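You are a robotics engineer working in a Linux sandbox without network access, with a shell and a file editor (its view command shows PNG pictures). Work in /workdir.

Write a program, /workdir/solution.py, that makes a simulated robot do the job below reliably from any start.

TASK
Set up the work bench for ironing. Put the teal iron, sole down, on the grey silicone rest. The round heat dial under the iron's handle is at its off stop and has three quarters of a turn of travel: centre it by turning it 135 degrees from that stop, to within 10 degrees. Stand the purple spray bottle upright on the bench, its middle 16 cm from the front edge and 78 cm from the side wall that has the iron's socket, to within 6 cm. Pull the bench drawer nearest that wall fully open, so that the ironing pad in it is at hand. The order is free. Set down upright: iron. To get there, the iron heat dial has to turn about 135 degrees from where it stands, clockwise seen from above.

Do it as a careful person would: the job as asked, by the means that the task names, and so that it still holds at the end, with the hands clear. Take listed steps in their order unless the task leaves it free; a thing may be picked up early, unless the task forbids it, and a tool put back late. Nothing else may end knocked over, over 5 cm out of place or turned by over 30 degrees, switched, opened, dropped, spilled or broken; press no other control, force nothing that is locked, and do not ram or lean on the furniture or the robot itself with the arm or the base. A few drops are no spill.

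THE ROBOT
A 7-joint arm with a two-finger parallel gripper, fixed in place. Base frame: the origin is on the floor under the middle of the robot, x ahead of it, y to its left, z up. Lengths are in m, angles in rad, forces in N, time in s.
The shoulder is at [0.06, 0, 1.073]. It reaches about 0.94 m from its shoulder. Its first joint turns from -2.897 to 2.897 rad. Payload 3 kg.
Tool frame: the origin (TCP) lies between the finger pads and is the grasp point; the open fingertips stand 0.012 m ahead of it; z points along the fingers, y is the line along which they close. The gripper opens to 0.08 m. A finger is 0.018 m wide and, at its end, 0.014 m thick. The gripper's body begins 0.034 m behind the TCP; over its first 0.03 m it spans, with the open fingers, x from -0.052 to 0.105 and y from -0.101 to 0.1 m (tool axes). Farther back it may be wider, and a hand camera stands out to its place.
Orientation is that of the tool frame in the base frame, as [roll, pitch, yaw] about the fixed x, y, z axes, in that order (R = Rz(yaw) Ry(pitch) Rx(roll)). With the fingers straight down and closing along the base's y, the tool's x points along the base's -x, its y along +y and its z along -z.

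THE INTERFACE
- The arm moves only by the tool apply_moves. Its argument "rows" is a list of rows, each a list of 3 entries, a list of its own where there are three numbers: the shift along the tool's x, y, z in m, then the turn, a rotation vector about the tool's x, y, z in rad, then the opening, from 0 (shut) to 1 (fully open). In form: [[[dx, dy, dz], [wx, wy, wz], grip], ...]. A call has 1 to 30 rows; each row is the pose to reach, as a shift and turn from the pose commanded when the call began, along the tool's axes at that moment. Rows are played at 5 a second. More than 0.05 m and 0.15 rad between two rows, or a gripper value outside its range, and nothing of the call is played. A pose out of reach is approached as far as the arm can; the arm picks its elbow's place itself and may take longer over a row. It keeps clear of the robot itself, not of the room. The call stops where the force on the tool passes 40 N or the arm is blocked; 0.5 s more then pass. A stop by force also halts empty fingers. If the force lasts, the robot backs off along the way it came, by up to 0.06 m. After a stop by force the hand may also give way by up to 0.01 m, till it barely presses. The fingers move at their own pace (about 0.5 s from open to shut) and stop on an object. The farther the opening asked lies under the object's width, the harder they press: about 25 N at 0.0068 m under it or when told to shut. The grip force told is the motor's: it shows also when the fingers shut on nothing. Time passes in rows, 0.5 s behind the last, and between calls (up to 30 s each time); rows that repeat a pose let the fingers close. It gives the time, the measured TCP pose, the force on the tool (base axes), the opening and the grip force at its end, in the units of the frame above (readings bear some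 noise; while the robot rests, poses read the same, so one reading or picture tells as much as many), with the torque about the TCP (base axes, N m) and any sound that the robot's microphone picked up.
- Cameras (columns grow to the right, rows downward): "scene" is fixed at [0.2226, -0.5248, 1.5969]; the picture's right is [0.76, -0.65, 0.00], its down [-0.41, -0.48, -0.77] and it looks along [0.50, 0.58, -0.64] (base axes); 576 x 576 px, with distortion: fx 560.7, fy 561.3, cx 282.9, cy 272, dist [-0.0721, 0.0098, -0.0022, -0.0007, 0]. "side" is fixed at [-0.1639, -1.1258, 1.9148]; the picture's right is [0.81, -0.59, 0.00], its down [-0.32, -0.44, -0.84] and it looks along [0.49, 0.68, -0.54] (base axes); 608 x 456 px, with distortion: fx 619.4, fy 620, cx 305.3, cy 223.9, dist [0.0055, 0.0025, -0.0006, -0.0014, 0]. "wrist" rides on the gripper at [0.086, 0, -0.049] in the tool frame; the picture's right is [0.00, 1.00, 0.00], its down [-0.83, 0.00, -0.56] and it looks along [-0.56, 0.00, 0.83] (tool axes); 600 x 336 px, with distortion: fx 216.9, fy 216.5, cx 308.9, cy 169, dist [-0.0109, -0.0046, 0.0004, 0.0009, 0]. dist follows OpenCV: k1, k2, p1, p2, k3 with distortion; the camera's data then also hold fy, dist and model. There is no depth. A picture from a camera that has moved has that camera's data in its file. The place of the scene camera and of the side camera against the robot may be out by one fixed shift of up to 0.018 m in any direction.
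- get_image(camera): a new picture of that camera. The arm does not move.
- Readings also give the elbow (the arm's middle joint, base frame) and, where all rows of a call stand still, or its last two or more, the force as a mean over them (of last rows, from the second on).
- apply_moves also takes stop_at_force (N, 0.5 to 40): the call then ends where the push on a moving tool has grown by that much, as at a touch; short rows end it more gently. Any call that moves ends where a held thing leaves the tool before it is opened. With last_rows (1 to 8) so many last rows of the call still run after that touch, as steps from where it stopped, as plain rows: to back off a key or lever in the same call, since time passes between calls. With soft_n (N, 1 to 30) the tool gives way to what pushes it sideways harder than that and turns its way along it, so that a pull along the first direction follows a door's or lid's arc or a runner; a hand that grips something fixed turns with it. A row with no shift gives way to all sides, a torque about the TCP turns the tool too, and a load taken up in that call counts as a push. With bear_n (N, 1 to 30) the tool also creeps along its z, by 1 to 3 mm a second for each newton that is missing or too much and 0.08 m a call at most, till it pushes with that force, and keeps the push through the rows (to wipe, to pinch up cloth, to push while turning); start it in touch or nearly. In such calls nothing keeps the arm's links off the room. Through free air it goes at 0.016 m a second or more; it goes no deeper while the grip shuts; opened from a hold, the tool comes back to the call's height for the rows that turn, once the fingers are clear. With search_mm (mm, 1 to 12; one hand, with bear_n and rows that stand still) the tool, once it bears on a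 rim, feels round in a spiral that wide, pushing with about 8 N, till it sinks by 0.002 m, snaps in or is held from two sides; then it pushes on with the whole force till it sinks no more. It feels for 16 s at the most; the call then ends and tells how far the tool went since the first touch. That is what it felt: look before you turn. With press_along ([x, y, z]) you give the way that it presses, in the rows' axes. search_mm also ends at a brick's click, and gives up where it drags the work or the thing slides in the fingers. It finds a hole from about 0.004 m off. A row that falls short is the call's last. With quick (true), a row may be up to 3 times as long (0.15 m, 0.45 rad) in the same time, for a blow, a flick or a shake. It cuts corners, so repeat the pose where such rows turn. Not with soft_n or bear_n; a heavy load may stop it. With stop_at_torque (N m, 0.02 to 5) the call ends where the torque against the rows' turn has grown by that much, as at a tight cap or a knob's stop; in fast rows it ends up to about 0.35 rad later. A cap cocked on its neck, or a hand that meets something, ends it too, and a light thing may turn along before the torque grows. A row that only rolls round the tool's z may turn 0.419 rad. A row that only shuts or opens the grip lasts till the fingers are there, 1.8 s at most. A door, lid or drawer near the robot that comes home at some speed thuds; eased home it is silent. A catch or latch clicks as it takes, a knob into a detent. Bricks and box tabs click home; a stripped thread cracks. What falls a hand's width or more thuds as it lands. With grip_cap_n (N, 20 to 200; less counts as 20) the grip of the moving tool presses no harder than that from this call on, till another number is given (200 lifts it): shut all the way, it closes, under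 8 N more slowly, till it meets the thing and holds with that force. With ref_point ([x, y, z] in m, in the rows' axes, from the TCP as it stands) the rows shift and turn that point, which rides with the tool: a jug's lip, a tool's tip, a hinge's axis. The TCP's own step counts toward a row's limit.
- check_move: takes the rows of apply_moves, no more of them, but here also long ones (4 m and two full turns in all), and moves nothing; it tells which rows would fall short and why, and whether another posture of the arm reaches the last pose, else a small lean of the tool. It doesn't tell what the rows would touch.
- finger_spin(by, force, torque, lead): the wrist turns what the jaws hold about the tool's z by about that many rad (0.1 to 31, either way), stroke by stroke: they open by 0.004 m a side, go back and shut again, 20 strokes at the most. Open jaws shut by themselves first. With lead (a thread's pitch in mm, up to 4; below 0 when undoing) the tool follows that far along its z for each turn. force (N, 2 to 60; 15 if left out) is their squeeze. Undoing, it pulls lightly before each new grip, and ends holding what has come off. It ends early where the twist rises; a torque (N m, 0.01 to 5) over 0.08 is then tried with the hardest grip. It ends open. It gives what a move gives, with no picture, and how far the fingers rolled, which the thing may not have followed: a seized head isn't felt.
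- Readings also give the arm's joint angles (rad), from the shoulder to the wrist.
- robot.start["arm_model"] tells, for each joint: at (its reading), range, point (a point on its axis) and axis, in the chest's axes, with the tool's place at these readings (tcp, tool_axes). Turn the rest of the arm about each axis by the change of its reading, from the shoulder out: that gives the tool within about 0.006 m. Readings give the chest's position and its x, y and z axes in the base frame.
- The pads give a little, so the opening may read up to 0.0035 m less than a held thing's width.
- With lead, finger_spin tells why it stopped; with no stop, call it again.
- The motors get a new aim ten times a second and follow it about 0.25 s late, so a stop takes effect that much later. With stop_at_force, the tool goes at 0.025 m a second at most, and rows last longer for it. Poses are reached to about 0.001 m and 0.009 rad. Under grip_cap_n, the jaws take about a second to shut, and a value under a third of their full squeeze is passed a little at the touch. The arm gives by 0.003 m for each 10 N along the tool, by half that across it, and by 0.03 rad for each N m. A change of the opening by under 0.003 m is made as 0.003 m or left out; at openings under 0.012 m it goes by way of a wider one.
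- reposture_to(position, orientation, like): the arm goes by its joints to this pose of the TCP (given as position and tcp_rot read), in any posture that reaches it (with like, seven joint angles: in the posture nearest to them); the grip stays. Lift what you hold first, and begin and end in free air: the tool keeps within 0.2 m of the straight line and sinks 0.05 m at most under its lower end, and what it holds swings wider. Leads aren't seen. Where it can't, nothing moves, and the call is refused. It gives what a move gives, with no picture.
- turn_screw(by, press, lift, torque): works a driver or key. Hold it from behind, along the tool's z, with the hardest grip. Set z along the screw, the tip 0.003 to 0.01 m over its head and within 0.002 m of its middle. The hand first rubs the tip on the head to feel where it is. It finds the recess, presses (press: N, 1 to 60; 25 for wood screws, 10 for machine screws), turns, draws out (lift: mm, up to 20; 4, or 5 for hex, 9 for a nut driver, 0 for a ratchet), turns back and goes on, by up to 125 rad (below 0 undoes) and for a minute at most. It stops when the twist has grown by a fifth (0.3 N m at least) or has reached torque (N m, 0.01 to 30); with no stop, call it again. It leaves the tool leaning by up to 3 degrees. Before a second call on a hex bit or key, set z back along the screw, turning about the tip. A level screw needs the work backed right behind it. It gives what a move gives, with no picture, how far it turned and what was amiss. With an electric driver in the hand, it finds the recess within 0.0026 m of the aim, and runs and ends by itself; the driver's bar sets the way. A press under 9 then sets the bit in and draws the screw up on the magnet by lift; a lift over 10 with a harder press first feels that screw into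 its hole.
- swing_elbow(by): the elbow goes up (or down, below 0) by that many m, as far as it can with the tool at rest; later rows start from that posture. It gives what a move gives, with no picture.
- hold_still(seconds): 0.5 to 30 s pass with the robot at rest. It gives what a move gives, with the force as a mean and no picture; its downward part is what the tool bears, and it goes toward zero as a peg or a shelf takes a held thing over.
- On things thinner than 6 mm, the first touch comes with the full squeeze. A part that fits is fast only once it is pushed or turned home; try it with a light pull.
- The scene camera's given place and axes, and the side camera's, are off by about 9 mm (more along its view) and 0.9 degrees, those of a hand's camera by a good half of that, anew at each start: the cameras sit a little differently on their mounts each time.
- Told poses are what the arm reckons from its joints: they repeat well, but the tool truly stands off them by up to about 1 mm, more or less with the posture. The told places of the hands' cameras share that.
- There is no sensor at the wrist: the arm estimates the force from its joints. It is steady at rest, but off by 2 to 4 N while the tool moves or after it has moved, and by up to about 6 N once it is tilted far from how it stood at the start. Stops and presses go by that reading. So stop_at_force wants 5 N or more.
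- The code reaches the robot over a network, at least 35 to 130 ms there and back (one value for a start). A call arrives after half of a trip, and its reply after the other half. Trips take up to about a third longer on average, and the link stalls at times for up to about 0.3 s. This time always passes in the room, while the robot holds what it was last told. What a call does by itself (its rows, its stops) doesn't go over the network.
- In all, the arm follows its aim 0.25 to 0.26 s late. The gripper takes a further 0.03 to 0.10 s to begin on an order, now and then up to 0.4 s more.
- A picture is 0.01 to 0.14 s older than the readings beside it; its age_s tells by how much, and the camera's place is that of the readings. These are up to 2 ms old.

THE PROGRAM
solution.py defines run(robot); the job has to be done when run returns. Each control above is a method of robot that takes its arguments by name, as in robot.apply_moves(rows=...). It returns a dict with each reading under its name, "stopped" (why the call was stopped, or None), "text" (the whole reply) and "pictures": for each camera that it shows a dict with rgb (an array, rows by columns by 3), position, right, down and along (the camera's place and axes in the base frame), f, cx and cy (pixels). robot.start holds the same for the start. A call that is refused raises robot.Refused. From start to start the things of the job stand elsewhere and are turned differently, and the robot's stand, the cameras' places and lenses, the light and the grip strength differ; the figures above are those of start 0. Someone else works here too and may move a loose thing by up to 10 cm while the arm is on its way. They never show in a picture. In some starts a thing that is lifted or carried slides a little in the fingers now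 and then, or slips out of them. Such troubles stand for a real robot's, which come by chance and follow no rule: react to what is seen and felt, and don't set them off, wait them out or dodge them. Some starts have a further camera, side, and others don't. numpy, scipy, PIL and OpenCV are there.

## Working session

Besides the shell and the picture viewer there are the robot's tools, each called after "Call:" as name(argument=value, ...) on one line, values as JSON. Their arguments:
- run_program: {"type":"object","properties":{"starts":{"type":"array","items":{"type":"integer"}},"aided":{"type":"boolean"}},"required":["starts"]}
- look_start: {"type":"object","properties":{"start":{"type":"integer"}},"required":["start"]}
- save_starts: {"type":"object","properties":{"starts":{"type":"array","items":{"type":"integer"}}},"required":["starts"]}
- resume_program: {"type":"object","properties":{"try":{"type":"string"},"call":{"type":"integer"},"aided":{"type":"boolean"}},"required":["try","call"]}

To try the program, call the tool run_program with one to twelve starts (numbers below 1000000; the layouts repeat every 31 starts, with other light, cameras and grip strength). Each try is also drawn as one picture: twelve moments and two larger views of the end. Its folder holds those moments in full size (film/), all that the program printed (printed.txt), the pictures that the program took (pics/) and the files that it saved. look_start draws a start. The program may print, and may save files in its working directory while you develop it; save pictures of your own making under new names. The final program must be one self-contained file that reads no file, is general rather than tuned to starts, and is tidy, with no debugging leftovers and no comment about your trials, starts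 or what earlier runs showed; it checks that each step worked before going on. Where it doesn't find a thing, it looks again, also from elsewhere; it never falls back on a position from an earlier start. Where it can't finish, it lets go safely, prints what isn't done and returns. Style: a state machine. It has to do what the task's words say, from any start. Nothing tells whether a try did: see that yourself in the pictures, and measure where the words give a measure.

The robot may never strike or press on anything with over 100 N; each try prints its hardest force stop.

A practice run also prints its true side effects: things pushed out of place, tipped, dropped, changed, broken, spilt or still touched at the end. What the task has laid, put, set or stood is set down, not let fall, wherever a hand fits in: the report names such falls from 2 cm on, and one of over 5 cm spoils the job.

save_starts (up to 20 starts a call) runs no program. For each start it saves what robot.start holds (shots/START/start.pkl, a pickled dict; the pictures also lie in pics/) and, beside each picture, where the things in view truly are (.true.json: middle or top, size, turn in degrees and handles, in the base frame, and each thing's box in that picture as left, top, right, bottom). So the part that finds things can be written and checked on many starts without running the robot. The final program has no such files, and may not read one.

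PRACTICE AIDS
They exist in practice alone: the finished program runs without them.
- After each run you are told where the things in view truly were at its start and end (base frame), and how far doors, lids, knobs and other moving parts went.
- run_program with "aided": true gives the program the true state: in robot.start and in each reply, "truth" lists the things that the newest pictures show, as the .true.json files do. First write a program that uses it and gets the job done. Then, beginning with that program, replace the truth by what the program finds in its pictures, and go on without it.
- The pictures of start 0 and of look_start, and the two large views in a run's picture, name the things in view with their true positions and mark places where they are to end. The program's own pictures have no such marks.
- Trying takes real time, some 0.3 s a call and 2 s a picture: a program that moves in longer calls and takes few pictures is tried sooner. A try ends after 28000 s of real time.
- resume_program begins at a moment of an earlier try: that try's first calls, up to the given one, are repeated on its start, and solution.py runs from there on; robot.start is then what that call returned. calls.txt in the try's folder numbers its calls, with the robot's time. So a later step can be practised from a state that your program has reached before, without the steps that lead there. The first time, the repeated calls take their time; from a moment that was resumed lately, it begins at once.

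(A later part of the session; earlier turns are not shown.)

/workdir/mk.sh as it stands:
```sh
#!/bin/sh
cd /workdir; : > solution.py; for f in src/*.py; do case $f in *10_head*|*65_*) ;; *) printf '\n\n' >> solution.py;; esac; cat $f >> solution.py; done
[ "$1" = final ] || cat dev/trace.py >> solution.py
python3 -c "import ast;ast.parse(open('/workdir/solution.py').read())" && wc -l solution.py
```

View /workdir/runs/026_start69/film.png

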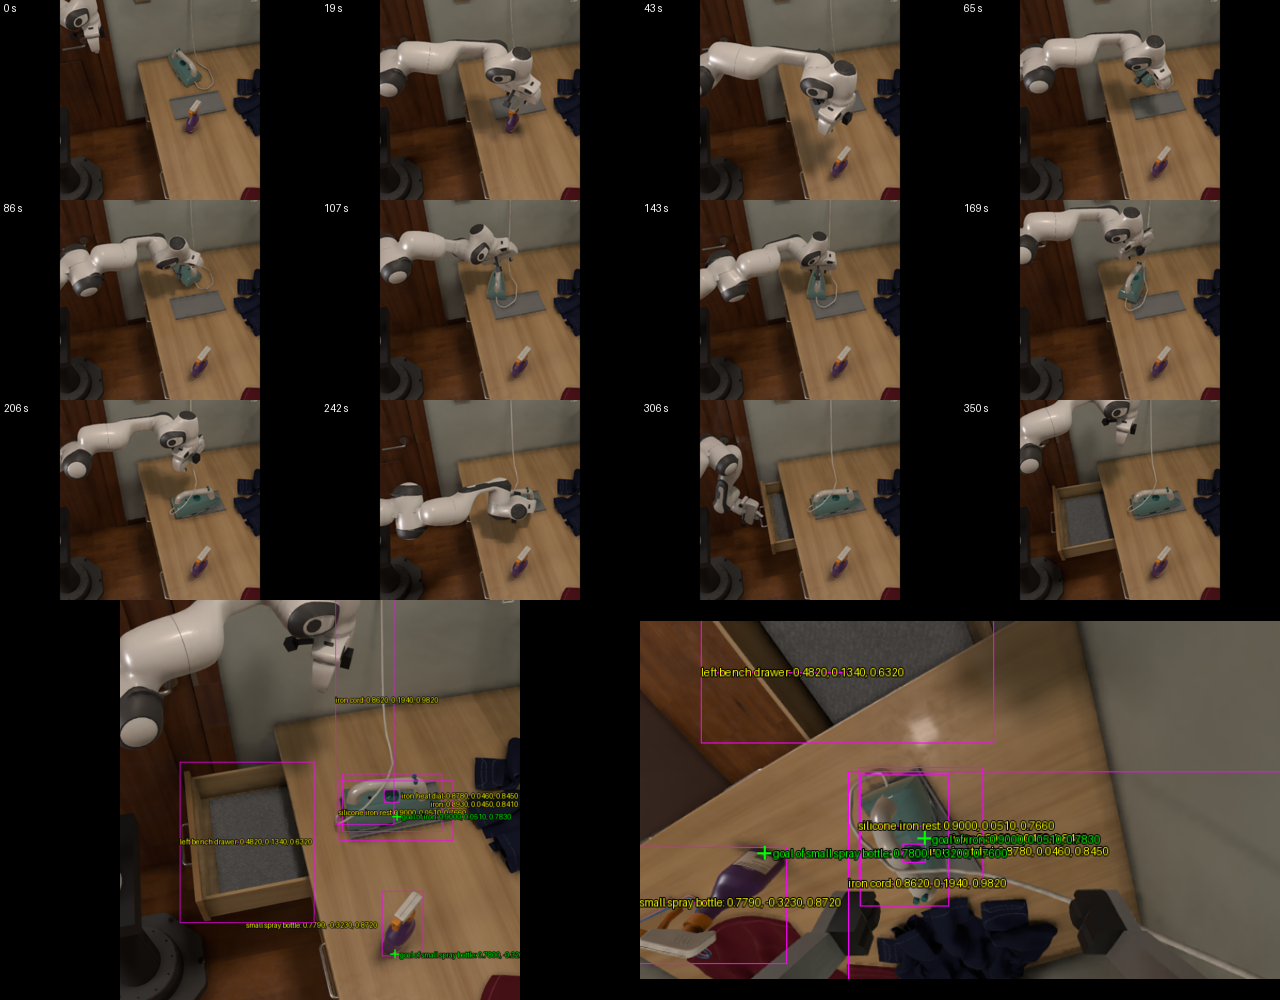

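```bash
cd /workdir; cat src/60_sight.py src/65_sight.py
```

```text
# ---------------------------------------------------------------- seeing

# Tints (log red/green, log blue/green) against that of the bench top, which takes out a camera's colour cast.
WOOD_TINT = (0.23, -0.38)
TINTS = {'wood': [(0, 0)],
         'pale': [(-0.22, 0.35), (-0.21, 0.26), (-0.12, 0.22)],
         'teal': [(-0.5, 0.32), (-0.38, 0.26), (-0.24, 0.15)],
         'dial': [(-0.9, 0.34), (-1.25, 0.34)],
         'purple': [(0.22, 0.9), (0.05, 0.62), (0.1, 0.38)],
         'orange': [(0.3, -0.75), (0.22, -0.4)],
         'navy': [(-0.35, 0.83), (-0.3, 0.62)],
         'red': [(0.9, 0.6), (0.55, 0.4)],
         'brown': [(0.32, -0.1)]}
ON_THE_TOP = ('teal', 'dial', 'purple', 'navy', 'red')

# A convex piece of a thing, given by level rings of points. It hides the pieces listed before it; one without
# a colour does no more than that.
Part = namedtuple('Part', 'colour rings')


def mirrored(z, *half):
    return np.array([(x, y, z) for x, y in half] + [(x, -y, z) for x, y in half[::-1]])


def oblong(z, first, last, half_width):
    return mirrored(z, (first, half_width), (last, half_width))


def oval(z, half_length, half_width):
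    angles = np.arange(16) * np.pi / 8
    return np.c_[half_length * np.cos(angles), half_width * np.sin(angles), np.full(16, z)]


def cuboid(colour, first, last, half_width, bottom, top):
    return Part(colour, [oblong(z, first, last, half_width) for z in (bottom, top)])


def tube(colour, first, last, radius):
    """A round bar between two points (x, z)."""
    return Part(colour, [np.array([(x, side * radius * np.cos(angle), z + radius * np.sin(angle))
                                   for x, z in (first, last) for side in (-1, 1)])
                         for angle in np.linspace(-1.3, 1.3, 6)])


TOP_GRID = np.array([(x, y, 0) for x in np.linspace(0, TOP_DEPTH, 24) for y in np.linspace(-TOP_LENGTH, 0, 40)])
IRON_SHELL = Part('teal', [
    mirrored(0.012, (0.137, 0.002), (0.10, 0.018), (0.06, 0.0305), (0.01, 0.042), (-0.05, 0.0515), (-0.10, 0.0555),
             (-0.138, 0.056)),
    mirrored(0.043, (0.124, 0.001), (0.10, 0.013), (0.06, 0.0285), (0.01, 0.0405), (-0.05, 0.049), (-0.14, 0.054)),
    mirrored(0.066, (0.097, 0.001), (0.06, 0.019), (0.01, 0.029), (-0.05, 0.039), (-0.138, 0.045)),
    mirrored(0.0765, (0.058, 0.010), (0, 0.021), (-0.06, 0.030), (-0.132, 0.036))])
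IRON_DIAL = Part('dial', [oval(z, 0.0208, 0.0208) + (DIAL[X], 0, 0) for z in (0.0766, 0.082)])
IRON_HANDLE = tube('pale', (-0.085, 0.1324), (0.04, 0.127), 0.0152)
IRON_POSTS = [Part(None, [oblong(z, first, last, half_width) for z, first, last, half_width in rings]) for rings in (
    [(0.07, -0.135, -0.1, 0.016), (0.12, -0.135, -0.09, 0.016), (0.146, -0.1, -0.08, 0.012)],
    [(0.06, 0.06, 0.098, 0.016), (0.125, 0.034, 0.07, 0.016), (0.142, 0.034, 0.056, 0.016)])]
IRON_BUTTONS = [Part('dial', [oval(z, 0.006, 0.006) + (0.043, y, 0) for z in (0.141, 0.148)])
                for y in (-0.0085, 0.0085)]
MODELS = {
    'bench': [Part('top', [TOP_GRID])],
    'rest': [cuboid('pale', -0.147, 0.147, 0.0705, 0, 0.009)],
    'iron': [IRON_SHELL, IRON_DIAL, IRON_HANDLE, *IRON_POSTS, *IRON_BUTTONS],
    'bottle': [Part('purple', [oval(0.002, 0.041, 0.0265), oval(0.081, 0.0417, 0.0268), oval(0.147, 0.013, 0.012)]),
               Part('orange', [oval(z, 0.016, 0.016) for z in (0.164, 0.183)]),
               cuboid(None, 0.025, 0.05, 0.007, 0.15, 0.19),
               cuboid('orange', 0.046, 0.0585, 0.0075, 0.209, 0.224),
               Part('pale', [oblong(0.193, -0.04, 0.039, 0.0105), oblong(0.224, -0.023, 0.046, 0.0116)])],
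}
FINGER_SIDE = [(0.035, 0.016), (0.055, 0.016), (0.035, -0.012), (0.048, -0.04), (0.075, -0.04)]
OPEN_FINGERS = [np.array([(x, side * y, z) for x in (-0.014, 0.014) for y, z in FINGER_SIDE]) for side in (-1, 1)]


def sample(image, pixels):
    flat = np.float32(pixels).reshape(-1, pixels.shape[-2], 2)
    values = cv2.remap(image, flat, None, cv2.INTER_LINEAR, borderMode=cv2.BORDER_CONSTANT)
    return values.reshape(pixels.shape[:-1] + image.shape[2:])


def across(pixels, normals, offsets):
    """For each pixel of an outline, the line of pixels that crosses it."""
    return pixels[:, None] + offsets[..., None] * normals[:, None]


class Picture:
    """A picture with its camera and, for each pixel, its share in each colour."""

    def __init__(self, data, tool=None, wood=None):
        self.rgb = np.float32(data['rgb'])
        self.on_wrist = tool is not None
        axes = np.transpose([data['right'], data['down'], data['along']])
        self.told = self.camera = make_pose(data['position'], Rotation.from_matrix(axes))
        self.focal, self.centre = np.array([data['f'], data.get('fy', data['f'])]), np.array([data['cx'], data['cy']])
        self.distortion = data.get('dist', np.zeros(5))
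        self.clear = np.zeros(self.rgb.shape[:2], np.float32)
        self.clear[4:-4, 4:-4] = 1
        if self.on_wrist:
            self.clear *= 1 - self.cover([place(tool, finger) for finger in OPEN_FINGERS])

        logs = np.log(cv2.GaussianBlur(self.rgb, (0, 0), 0.9) + 4)
        tint, self.light = logs[..., ::2] - logs[..., 1:2], logs[..., 1]
        few_tints, few_lights = tint[::4, ::4], self.light[::4, ::4]
        wood, widths = (WOOD_TINT, (0.1, 0.1, 0.07, 0.07, 0.05, 0.05)) if wood is None else (wood, (0.03,))
        for width in widths:
            weight = np.exp(2 * few_lights - ((few_tints - wood) ** 2).sum(-1) / (2 * width ** 2)) + 1e-12
            wood = np.average(few_tints, (0, 1), weight)
        self.wood = wood
        misfit = np.array([np.min([((tint - wood - shade) ** 2).sum(-1) for shade in shades], 0)
                           for shades in TINTS.values()])
        shares = np.exp((misfit.min(0) - misfit) / 0.01)
        self.share = dict(zip(TINTS, np.float32(shares / shares.sum(0))))
        lit = np.clip((self.light - np.average(few_lights, weights=weight) + 0.7) / 0.3, 0, 1)
        self.share['top'] = np.float32(self.share['wood'] * lit) + sum(self.share[name] for name in ON_THE_TOP)

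    def project(self, points):
        """Pixels of points in the base frame; those far out of view get -1000."""
        local = (points - self.camera[:3, 3]) @ self.camera[:3, :3]
        x, y = (local[..., i] / np.maximum(local[..., Z], 1e-4) for i in (X, Y))
        r2 = x * x + y * y
        k1, k2, p1, p2, k3 = self.distortion
        gain = 1 + r2 * (k1 + r2 * (k2 + r2 * k3))
        bent = np.stack([x * gain + 2 * p1 * x * y + p2 * (r2 + 2 * x * x),
                         y * gain + 2 * p2 * x * y + p1 * (r2 + 2 * y * y)], -1)
        in_view = (local[..., Z] > 0.01) & (r2 < 1.6 * ((self.centre / self.focal) ** 2).sum())
        return np.where(in_view[..., None], bent * self.focal + self.centre, -1000)

    def hull(self, points):
        """Those of the points that make up their outline, in order, and their pixels."""
        pixels = self.project(points)
        points, pixels = points[pixels[:, 0] > -1000], pixels[pixels[:, 0] > -1000]
        order = cv2.convexHull(np.float32(pixels), returnPoints=False)[:, 0] if len(points) > 2 else []
        return points[order], pixels[order]

    def cover(self, solids):
        """A mask of what the convex solids cover."""
        mask = np.zeros(self.rgb.shape[:2], np.uint8)
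        for solid in solids:
            pixels = self.hull(solid)[1]
            if len(pixels):
                cv2.fillConvexPoly(mask, np.int32(pixels.round()), 1)
        return np.float32(mask)

    def edges(self, parts, pose, hidden, reach):
        """Matches the parts' outlines with edges up to reach pixels away.

        Gives a row for each match (the point on the thing, the edge's pixel, its normal), and the number sought.
        """
        bodies = [place(pose, np.vstack(part.rings)) for part in parts]
        found, sought = [np.zeros((0, 7))], 0
        for index, part in enumerate(parts):
            corners, pixels = self.hull(bodies[index])
            if part.colour is None or len(corners) < 3:
                continue
            sides = np.roll(corners, -1, 0) - corners
            lengths = np.r_[0, np.cumsum(np.linalg.norm(np.roll(pixels, -1, 0) - pixels, axis=1))]
            if lengths[-1] < 4:
                continue
            spots = np.interp(np.arange(2, lengths[-1], 4), lengths, np.arange(len(lengths)))
            side = spots.astype(int)
            points = corners[side] + (spots - side)[:, None] * sides[side]
            at = self.project(points)
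            normals = (self.project(points + 1e-3 * sides[side]) - at)[:, ::-1] * (1, -1)
            normals /= np.linalg.norm(normals, axis=1, keepdims=True) + 1e-12
            free = self.clear * (1 - hidden) * (1 - self.cover(bodies[index + 1:]))
            seen = sample(free, across(at, normals, np.array([-3, 0, 3]))).min(1) > 0.5
            if seen.any():
                edge, sharp = self.step_near(self.share[part.colour], at[seen], normals[seen], reach)
                found.append(np.c_[place(np.linalg.inv(pose), points[seen]), edge, normals[seen]][sharp])
                sought += seen.sum()
        return np.vstack(found), sought

    def step_near(self, share, pixels, normals, reach):
        """Where a colour ends along each normal, to a fraction of a pixel, and whether it ends clearly."""
        offsets = np.arange(-reach, reach + 0.1, 0.5)
        profile = sample(share, across(pixels, normals, np.arange(-reach - 3, reach + 3.1, 0.5)))
        drop = np.lib.stride_tricks.sliding_window_view(profile, 13, axis=1) @ np.sign(np.arange(6, -7, -1)) / 6
        offset = offsets[np.argmax(drop - 0.1 * np.abs(offsets) / reach, 1)]
        for _ in range(2):
            rgb = sample(self.rgb, across(pixels, normals, offset[:, None] + np.arange(-3, 3.1, 0.5)))
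            outside = rgb[:, -3:].mean(1, keepdims=True)
            contrast = rgb[:, :3].mean(1, keepdims=True) - outside
            inside = ((rgb[:, 2:-2] - outside) * contrast).sum(-1) / ((contrast ** 2).sum(-1) + 1e-6)
            offset = offset + 4.5 * (np.clip(inside, 0, 1).mean(1) - 0.5)
        return pixels + offset[:, None] * normals, drop.max(1) > 0.55


def solids(name, pose):
    return [place(pose, np.vstack(part.rings)) for part in MODELS[name]]


def colours(name):
    return {part.colour for part in MODELS[name] if part.colour}


def scan(name, pictures, frame, xs, ys, headings, hidden=()):
    """For each heading, the place on a level grid where the pictures show most of a thing's colours, best first."""
    parts = [part for part in MODELS[name] if part.colour]
    cell = xs[1] - xs[0]
    radius = int(max(np.linalg.norm(ring[:, :2], axis=1).max() for part in parts for ring in part.rings) / cell) + 4
    wide_x, wide_y = (np.arange(-radius, len(axis) + radius) * cell + axis[0] for axis in (xs, ys))
    masks = [picture.clear * (1 - picture.cover(hidden)) for picture in pictures]
    layers = []
    for part in parts:
        # A piece's own colour counts for a place, the thing's other colours count nothing, all else counts against.
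        maps = [np.dstack([mask * (picture.share[part.colour] + sum(map(picture.share.get, colours(name))) - 1), mask])
                for picture, mask in zip(pictures, masks)]
        for ring in part.rings[::len(part.rings) // 5 + 1]:
            grid = place(frame, shift(wide_x, wide_y[:, None], ring[0, Z])[..., :3, 3])
            votes = np.sum([sample(image, picture.project(grid)) for picture, image in zip(pictures, maps)], 0)
            layers.append((ring, np.float32(votes[..., 0] / np.maximum(votes[..., 1], 1))))
    places = []
    for angle in headings:
        score = total = 0
        for ring, votes in layers:
            kernel = np.zeros((2 * radius + 1,) * 2, np.uint8)
            corners = cv2.convexHull(np.int32(16 * (place(turn(Z, angle), ring)[:, :2] / cell + radius)))
            cv2.fillConvexPoly(kernel, corners, 1, shift=4)
            weights, size = kernel / kernel.sum(), np.ptp(ring[:, X])
            if name in ('bench', 'rest'):  # flat things also need a border of another colour
                inner, outer = kernel - cv2.erode(kernel, np.ones((7, 7))), cv2.dilate(kernel, np.ones((7, 7))) - kernel
                weights = (weights + inner / inner.sum() - outer / outer.sum()) / 3
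            score, total = score + size * cv2.filter2D(votes, -1, weights)[radius:-radius, radius:-radius], total + size
        row, column = np.unravel_index(score.argmax(), score.shape)
        places.append((score[row, column] / total, frame @ shift(xs[column], ys[row]) @ turn(Z, angle)))
    return sorted(places, key=lambda pair: -pair[0])


def in_front_of(name, poses):
    """The solids that may hide a thing."""
    return [solid for other in ('iron', 'bottle') if other != name and other in poses and name in ('bench', 'rest')
            for solid in solids(other, poses[other])]


Fit = namedtuple('Fit', 'poses support mount certainty')


class Sight:
    """Finds things in pictures, and learns from them how the wrist camera sits on its mount."""

    def __init__(self):
        self.mount = np.zeros(6)
        self.certainty = np.diag(1 / np.array([0.003, 0.003, 0.008, 0.007, 0.007, 0.007]))

    def aim(self, pictures, mount=None):
        mount = self.mount if mount is None else mount
        correction = make_pose(mount[:3], Rotation.from_rotvec(mount[3:]))
        for picture in pictures:
            if picture.on_wrist:
                picture.camera = picture.told @ correction

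    def guesses(self, name, pictures, known):
        """The likeliest few poses of a thing: the bench's corner ahead of the robot, all else on the bench."""
        self.aim(pictures)
        if name == 'bench':
            score, pose = scan(name, pictures, shift(z=TOP_HEIGHT), np.arange(0, 1.2, 0.025),
                               np.arange(-0.5, 1.3, 0.025), np.arange(-90, 91, 3) * DEG)[0]
            return [pose] if score > 0.2 else []
        period = np.pi if name == 'rest' else 2 * np.pi
        places = scan(name, pictures, known['bench'], np.arange(0, 0.6, 0.006), np.arange(-1.1, -0.02, 0.006),
                      np.arange(0, period, 7.5 * DEG), in_front_of(name, known))
        poses = []
        for score, pose in places:
            is_new = all(abs(wrap(heading(pose) - heading(other), period)) > 0.6 for other in poses)
            if is_new and score > max(0.15, 0.6 * places[0][0]):
                poses.append(pose)
        return poses[:3]

    def locate(self, names, pictures, known):
        """A joint fit of those of the named things that the pictures bear out."""
        poses = {}
        for name in names:
            now = {**known, **poses}
            starts = ([known[name]] if name in known else []) + self.guesses(name, pictures, now)
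            fits = [self.fit({name: standing(name, start, now)}, pictures, now) for start in starts]
            best = max(fits, key=lambda fit: fit.support[name], default=None)
            if best and best.support[name] > 0:
                poses[name] = standing(name, best.poses[name], now)
        fit = self.fit(poses, pictures, known)
        self.mount, self.certainty = fit.mount, fit.certainty
        return fit

    def fit(self, poses, pictures, known):
        """Fits the things' outlines to the pictures' edges. A thing's support is above 0 where enough of them agree."""
        names = list(poses)

        def moved(values):
            return {name: poses[name] @ shift(x, y) @ turn(Z, angle)
                    for name, (x, y, angle) in zip(names, values[6:].reshape(-1, 3))}

        def misses(values):
            self.aim(pictures, values[:6])
            now = moved(values)
            return [((picture.project(place(now[name], edges[:, :3])) - edges[:, 3:5]) * edges[:, 5:]).sum(1)
                    for name, picture, edges, _ in matches]

        def residuals(values, scale):
            # Neighbouring edge points share their errors, so an outline counts as some 16 of them.
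            soft = [miss / (1 + (miss / scale) ** 2) ** 0.4 * 4 / np.sqrt(len(miss) + 16) for miss in misses(values)]
            return np.concatenate(soft + [self.certainty @ (values[:6] - self.mount), values[6:] / 0.1])

        values = np.r_[self.mount, np.zeros(3 * len(names))]
        for reach in (14, 7, 4, 3):
            self.aim(pictures, values[:6])
            now = {**known, **moved(values)}
            matches = [(name, picture,
                        *picture.edges(MODELS[name], now[name], picture.cover(in_front_of(name, now)), reach))
                       for name in names for picture in pictures]
            result = least_squares(residuals, values, args=(reach / 3,), x_scale=0.003, max_nfev=8)
            values = result.x

        support = dict.fromkeys(names, -15)
        for (name, _, _, sought), miss in zip(matches, misses(values)):
            support[name] += np.sum(np.abs(miss) < 2) - 0.2 * sought
        spread = np.linalg.inv(result.jac.T @ result.jac)[:6, :6]
        return Fit(moved(values), support, values[:6], np.linalg.cholesky(np.linalg.inv(spread)).T)

    def agreement(self, name, pose, picture):
        """The least share that any piece of a thing, as far as it should show, has of its colour."""
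        self.aim([picture])
        free, shares = picture.clear, []
        for part, solid in list(zip(MODELS[name], solids(name, pose)))[::-1]:
            outline = picture.cover([solid])
            shown = cv2.erode(outline * free, np.ones((5, 5)))
            free = free * (1 - outline)
            if part.colour and shown.sum() > max(30, 0.3 * outline.sum()):
                shares.append(np.average(picture.share[part.colour], weights=shown))
        return min(shares, default=0)

    def drawer(self, bench, picture):
        """How far the drawer stands out, told by the gleam of its bar; None if that does not show."""
        self.aim([picture])
        pulled = np.arange(-0.03, DRAWER_TRAVEL + 0.03, 0.001)

        def gleam(ys):
            pixels = picture.project(place(bench @ shift(*BAR), shift(-pulled[:, None], ys)[..., :3, 3]))
            light = sample(np.float32(picture.light), pixels)
            ridge = light - np.maximum(np.roll(light, 11, 0), np.roll(light, -11, 0))
            return cv2.blur(ridge * sample(picture.clear, pixels), (1, 5))

        # Unlike the edges of drawer and bench, the bar's gleam does not go on beyond its ends.
        beyond = np.maximum(*(np.median(gleam(side * np.linspace(0.09, 0.13, 9)), axis=1) for side in (-1, 1)))
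        score = np.percentile(gleam(np.linspace(-0.045, 0.045, 19)), 25, axis=1) - np.maximum(beyond, 0)
        score[:11] = score[-11:] = 0
        return pulled[score.argmax()] if score.max() > 0.25 else None

    def pointer(self, iron, picture):
        """The bearing of the dial's pale line, clockwise from the iron's nose; None if it does not show."""
        self.aim([picture])
        rim = picture.edges([IRON_DIAL, IRON_HANDLE._replace(colour=None)], iron, 0, 5)[0]
        if len(rim) < 8:
            return None
        # The dial's own outline tells its middle better than the whole iron does.
        misses = ((rim[:, 3:5] - picture.project(place(iron, rim[:, :3]))) * rim[:, 5:]).sum(1)
        offset = least_squares(lambda v: rim[:, 5:] @ v[:2] + v[2] - misses, np.zeros(3),
                               loss='soft_l1', f_scale=0.3).x[:2]
        spokes = turn(Z, -np.arange(360)[:, None] * DEG) @ shift(np.linspace(0.011, 0.018, 8), 0, DIAL_FACE)
        pixels = picture.project(place(iron @ shift(*DIAL), spokes[..., :3, 3])) + offset
        light = np.percentile(sample(np.float32(picture.light), pixels), 30, axis=1)
        ridge = light - np.maximum(np.roll(light, 12), np.roll(light, -12))
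        peak = np.argmax(ridge)
        near = np.arange(-8, 9)
        weights = np.maximum(np.take(ridge, peak + near, mode='wrap'), 0)
        if ridge[peak] < max(0.08, 2 * np.take(ridge, peak + np.arange(20, 340), mode='wrap').max()):
            return None
        return (peak + weights @ near / weights.sum()) * DEG


def standing(name, pose, known):
    """The pose at the height of what it stands on: the bench, or for the iron also the rest."""
    pose = pose.copy()
    pose[Z, 3] = TOP_HEIGHT
    if name == 'iron' and 'rest' in known and (np.abs(between(known['rest'], pose)[0][:2]) < (0.15, 0.08)).all():
        pose[Z, 3] += REST_THICKNESS
    return pose
```

```bash
cd /workdir; grep -n "40 N" runs/026_start69/calls.txt | cut -c1-500; head -5 runs/026_start69/calls.txt | cut -c1-300; for r in runs/*_start7 runs/*_start38 runs/*_start100 runs/*_start131 runs/*_start162 runs/*_start69; do [ -f $r/printed.txt ] && echo $r $(grep -c slipped $r/printed.txt); done; for r in 026_start5 026_start12; do sed -n '/== iron 1/,/== iron 2/p' runs/$r/out.txt | grep -v "route\|agree\|pic" | cut -c1-200; done
```

```text
1 3.0 s reposture_to
2 4.5 s reposture_to
3 4.6 s get_image
4 6.2 s reposture_to
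5 6.2 s get_image
runs/012_start100 0
runs/014_start100 0
runs/015_start162 0
runs/016_start162 0
runs/011_start69 1
runs/016_start69 1
runs/026_start69 2
  51.6 == iron 1
  64.8   seen iron (0.269 -0.143 0.000 51.8) 0 bottle (0.168 -0.772 0.000 -145.4) 16 rest (0.312 -0.476 0.000 -3.0) 178
  77.7   seen iron (0.267 -0.147 0.000 51.7) 52 rest (0.314 -0.484 0.000 -2.5) 2
  77.7   plan [ 0.318  0.12  -0.256 -0.14  -0.03   0.113]
  88.6   grip 0.07 0.0697
  92.1   move {'step': 0.005, 'stop_at_force': 8} (0.248 -0.171 0.128 -126.3) F [-0.6, 0.5, -1.4] w 0.0697  
  93.8   grip 0 0.0294
  95.5   move {'step': 0.008} (0.249 -0.171 0.161 -126.2) F [-0.3, -0.6, 0.4] w 0.0 stopped in row 4: the held thing left the tool; the commanded pose is  
  97.2   grip 0.07 0.0699
  98.7   move {'step': 0.02} (0.229 -0.167 0.228 -126.2) F [-1.7, 0.6, -0.6] w 0.0699  
  98.7   RECOVER the iron slipped or caught on the way | time: 98.7 position: [0.8711, -0.0435, 0.9879] tcp_rot: [-2.881, 0.133, -2.988] contact_force: [-1.7, 0.6, -0.6] ft_torque: [0.06, -0.11, -0.03
  98.7 == iron 2
  52.2 == iron 1
  65.5   seen iron (0.268 -0.180 0.000 -154.3) 27 bottle (0.161 -0.778 0.000 179.5) 24 rest (0.332 -0.492 0.000 84.2) 174
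  82.5   seen iron (0.268 -0.182 0.000 -154.3) 81 rest (0.331 -0.490 0.000 84.4) 53
  82.5   plan [-0.435  1.088 -0.077 -0.017 -0.015  0.046]
  91.8   grip 0.07 0.07
  95.2   move {'step': 0.005, 'stop_at_force': 8} (0.281 -0.176 0.128 -153.9) F [1.7, 1.4, 0.5] w 0.07  
  96.6   grip 0 0.0293
  98.2   move {'step': 0.008} (0.282 -0.176 0.160 -154.4) F [0.4, 1.6, 0.1] w 0.0 stopped in row 4: the held thing left the tool; the commanded pose is  
  99.8   grip 0.07 0.07
 101.4   move {'step': 0.02} (0.285 -0.180 0.230 -154.4) F [1.3, 0.5, -1.7] w 0.07  
 101.4   RECOVER the iron slipped or caught on the way | time: 101.4 position: [0.833, -0.0945, 0.9901] tcp_rot: [3.067, -0.014, 2.803] contact_force: [1.3, 0.5, -1.7] ft_torque: [0.09, 0.07, -0.09] g
 101.4 == iron 2
```

```bash
cd /workdir; for r in runs/*/; do [ -f $r/printed.txt ] && echo $(basename $r) $(grep -c "iron slipped" $r/printed.txt) $(grep -c "bottle slipped" $r/printed.txt); done | awk '{split($1,a,"_start"); k=a[2]; s[k]=s[k] " " a[1] ":" $2 "/" $3} END{for(k in s) print k, s[k]}' | sort -n | awk '/:[1-9]|\/[1-9]/ || NF>2'; grep -n "held thing left" runs/*/out.txt | cut -c1-170
```

```text
0  010:0/0 017:0/0
1  003:0/0 004:0/0 005:0/0 006:0/0 007:0/0
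5  017:0/0 018:0/0 026:1/0
8  008:0/0 017:0/0
12  026:1/0
21  010:0/0 018:0/0
69  011:1/0 016:1/0 026:2/0
93  012:0/0 014:0/0
100  012:0/0 014:0/0
109  012:0/0 014:0/0
117  012:0/0 014:0/0
121  012:0/0 014:0/0
157  015:3/0 016:1/0 026:0/0
162  015:0/0 016:0/0
182  015:1/0 016:0/0
195  019:1/0 026:0/0
221  020:0/0 021:0/0 024:0/0 026:0/0
233  020:0/0 021:1/0 025:0/0 026:0/0
239  020:1/0
243  020:1/0 021:0/0 022:0/0 023:0/0 026:0/0
246  020:0/0 021:0/0
runs/011_start69/out.txt:47: 107.3   move {'step': 0.012, 'twist': 0.06} (0.270 -0.201 0.162 -66.4) F [0.4, 1.3, 0.6] w 0.0 stopped in row 5: the held thing left the tool
runs/012_start121/out.txt:122: 232.9   move {'step': 0.02, 'stop_at_force': 10} (-0.043 -0.303 -0.105 64.8) F [0.0, -0.1, -4.0] w 0.0 stopped in row 2: the held thing lef
runs/012_start121/out.txt:134: 255.7   move {'step': 0.02, 'stop_at_force': 10} (-0.055 -0.301 -0.105 71.6) F [1.6, 0.8, -1.5] w 0.0 stopped in row 2: the held thing left
runs/012_start121/out.txt:146: 278.1   move {'step': 0.02, 'stop_at_force': 10} (-0.064 -0.302 -0.106 61.7) F [1.9, -0.1, -3.2] w 0.0 stopped in row 2: the held thing lef
runs/012_start93/out.txt:135: 249.4   move {'step': 0.02, 'stop_at_force': 10} (-0.231 -0.341 -0.105 -142.7) F [3.8, -3.6, -2.0] w 0.0 stopped in row 15: the held thing l
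runs/015_start157/out.txt:49: 109.5   move {'step': 0.008} (0.247 -0.189 0.160 -171.4) F [0.4, -1.2, 0.3] w 0.0 stopped in row 4: the held thing left the tool; the comman
runs/015_start157/out.txt:71: 154.8   move {'step': 0.008} (0.247 -0.186 0.156 -172.6) F [0.0, 0.3, -0.2] w 0.0 stopped in row 5: the held thing left the tool; the comman
runs/015_start157/out.txt:95: 207.9   move {'step': 0.012, 'twist': 0.06} (0.270 -0.294 0.165 177.8) F [1.1, -0.2, -0.6] w 0.0 stopped in row 13: the held thing left the 
runs/015_start182/out.txt:50: 101.2   move {'step': 0.008} (0.245 -0.153 0.161 -133.3) F [-0.3, 0.4, 0.0] w 0.0 stopped in row 5: the held thing left the tool; the comman
runs/016_start157/out.txt:47:  99.8   move {'step': 0.012, 'twist': 0.06} (0.265 -0.252 0.154 -177.3) F [-0.1, 1.6, -1.6] w 0.0 stopped in row 8: the held thing left the 
runs/016_start69/out.txt:48:  97.5   move {'step': 0.008} (0.264 -0.148 0.160 -61.6) F [1.0, -0.5, 0.9] w 0.0 stopped in row 4: the held thing left the tool; the commande
runs/019_start195/out.txt:49:  94.3   move {'step': 0.012, 'twist': 0.06} (0.278 -0.191 0.157 -178.3) F [-0.6, -1.4, -0.8] w 0.0 stopped in row 5: the held thing left the
runs/021_start233/out.txt:50:  94.7   move {'step': 0.012, 'twist': 0.06} (0.308 -0.249 0.157 -112.1) F [0.7, -0.3, -1.5] w 0.0 stopped in row 6: the held thing left the 
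runs/026_start12/out.txt:49:  98.2   move {'step': 0.008} (0.282 -0.176 0.160 -154.4) F [0.4, 1.6, 0.1] w 0.0 stopped in row 4: the held thing left the tool; the commande
runs/026_start5/out.txt:49:  95.5   move {'step': 0.008} (0.249 -0.171 0.161 -126.2) F [-0.3, -0.6, 0.4] w 0.0 stopped in row 4: the held thing left the tool; the command
runs/026_start69/out.txt:74: 147.8   move {'step': 0.012, 'twist': 0.06} (0.214 -0.314 0.163 -128.9) F [0.5, 0.2, -0.8] w 0.0 stopped in row 8: the held thing left the to
```

```bash
cd /workdir; ./mk.sh final; python3 dev/lint.py; cp solution.py /tmp/final_v21.py; tail -5 solution.py; grep -n "open(\|pickle\|truth" solution.py; awk 'length>120' solution.py | wc -l; md5sum solution.py
```

```text
1314 solution.py
unused ['dial', 'review', '__init__', 'survey', '_', 'orient']
undefined []
unused attrs set()
        return max(abs(way[X]) / 0.012, abs(way[Y]) / 0.01, abs(wrap(spin[Z], np.pi)) / (4 * DEG))


def run(robot):
    Job(robot).run()
0
b25e7522b301b97160dbd1c7b129438e  solution.py
```

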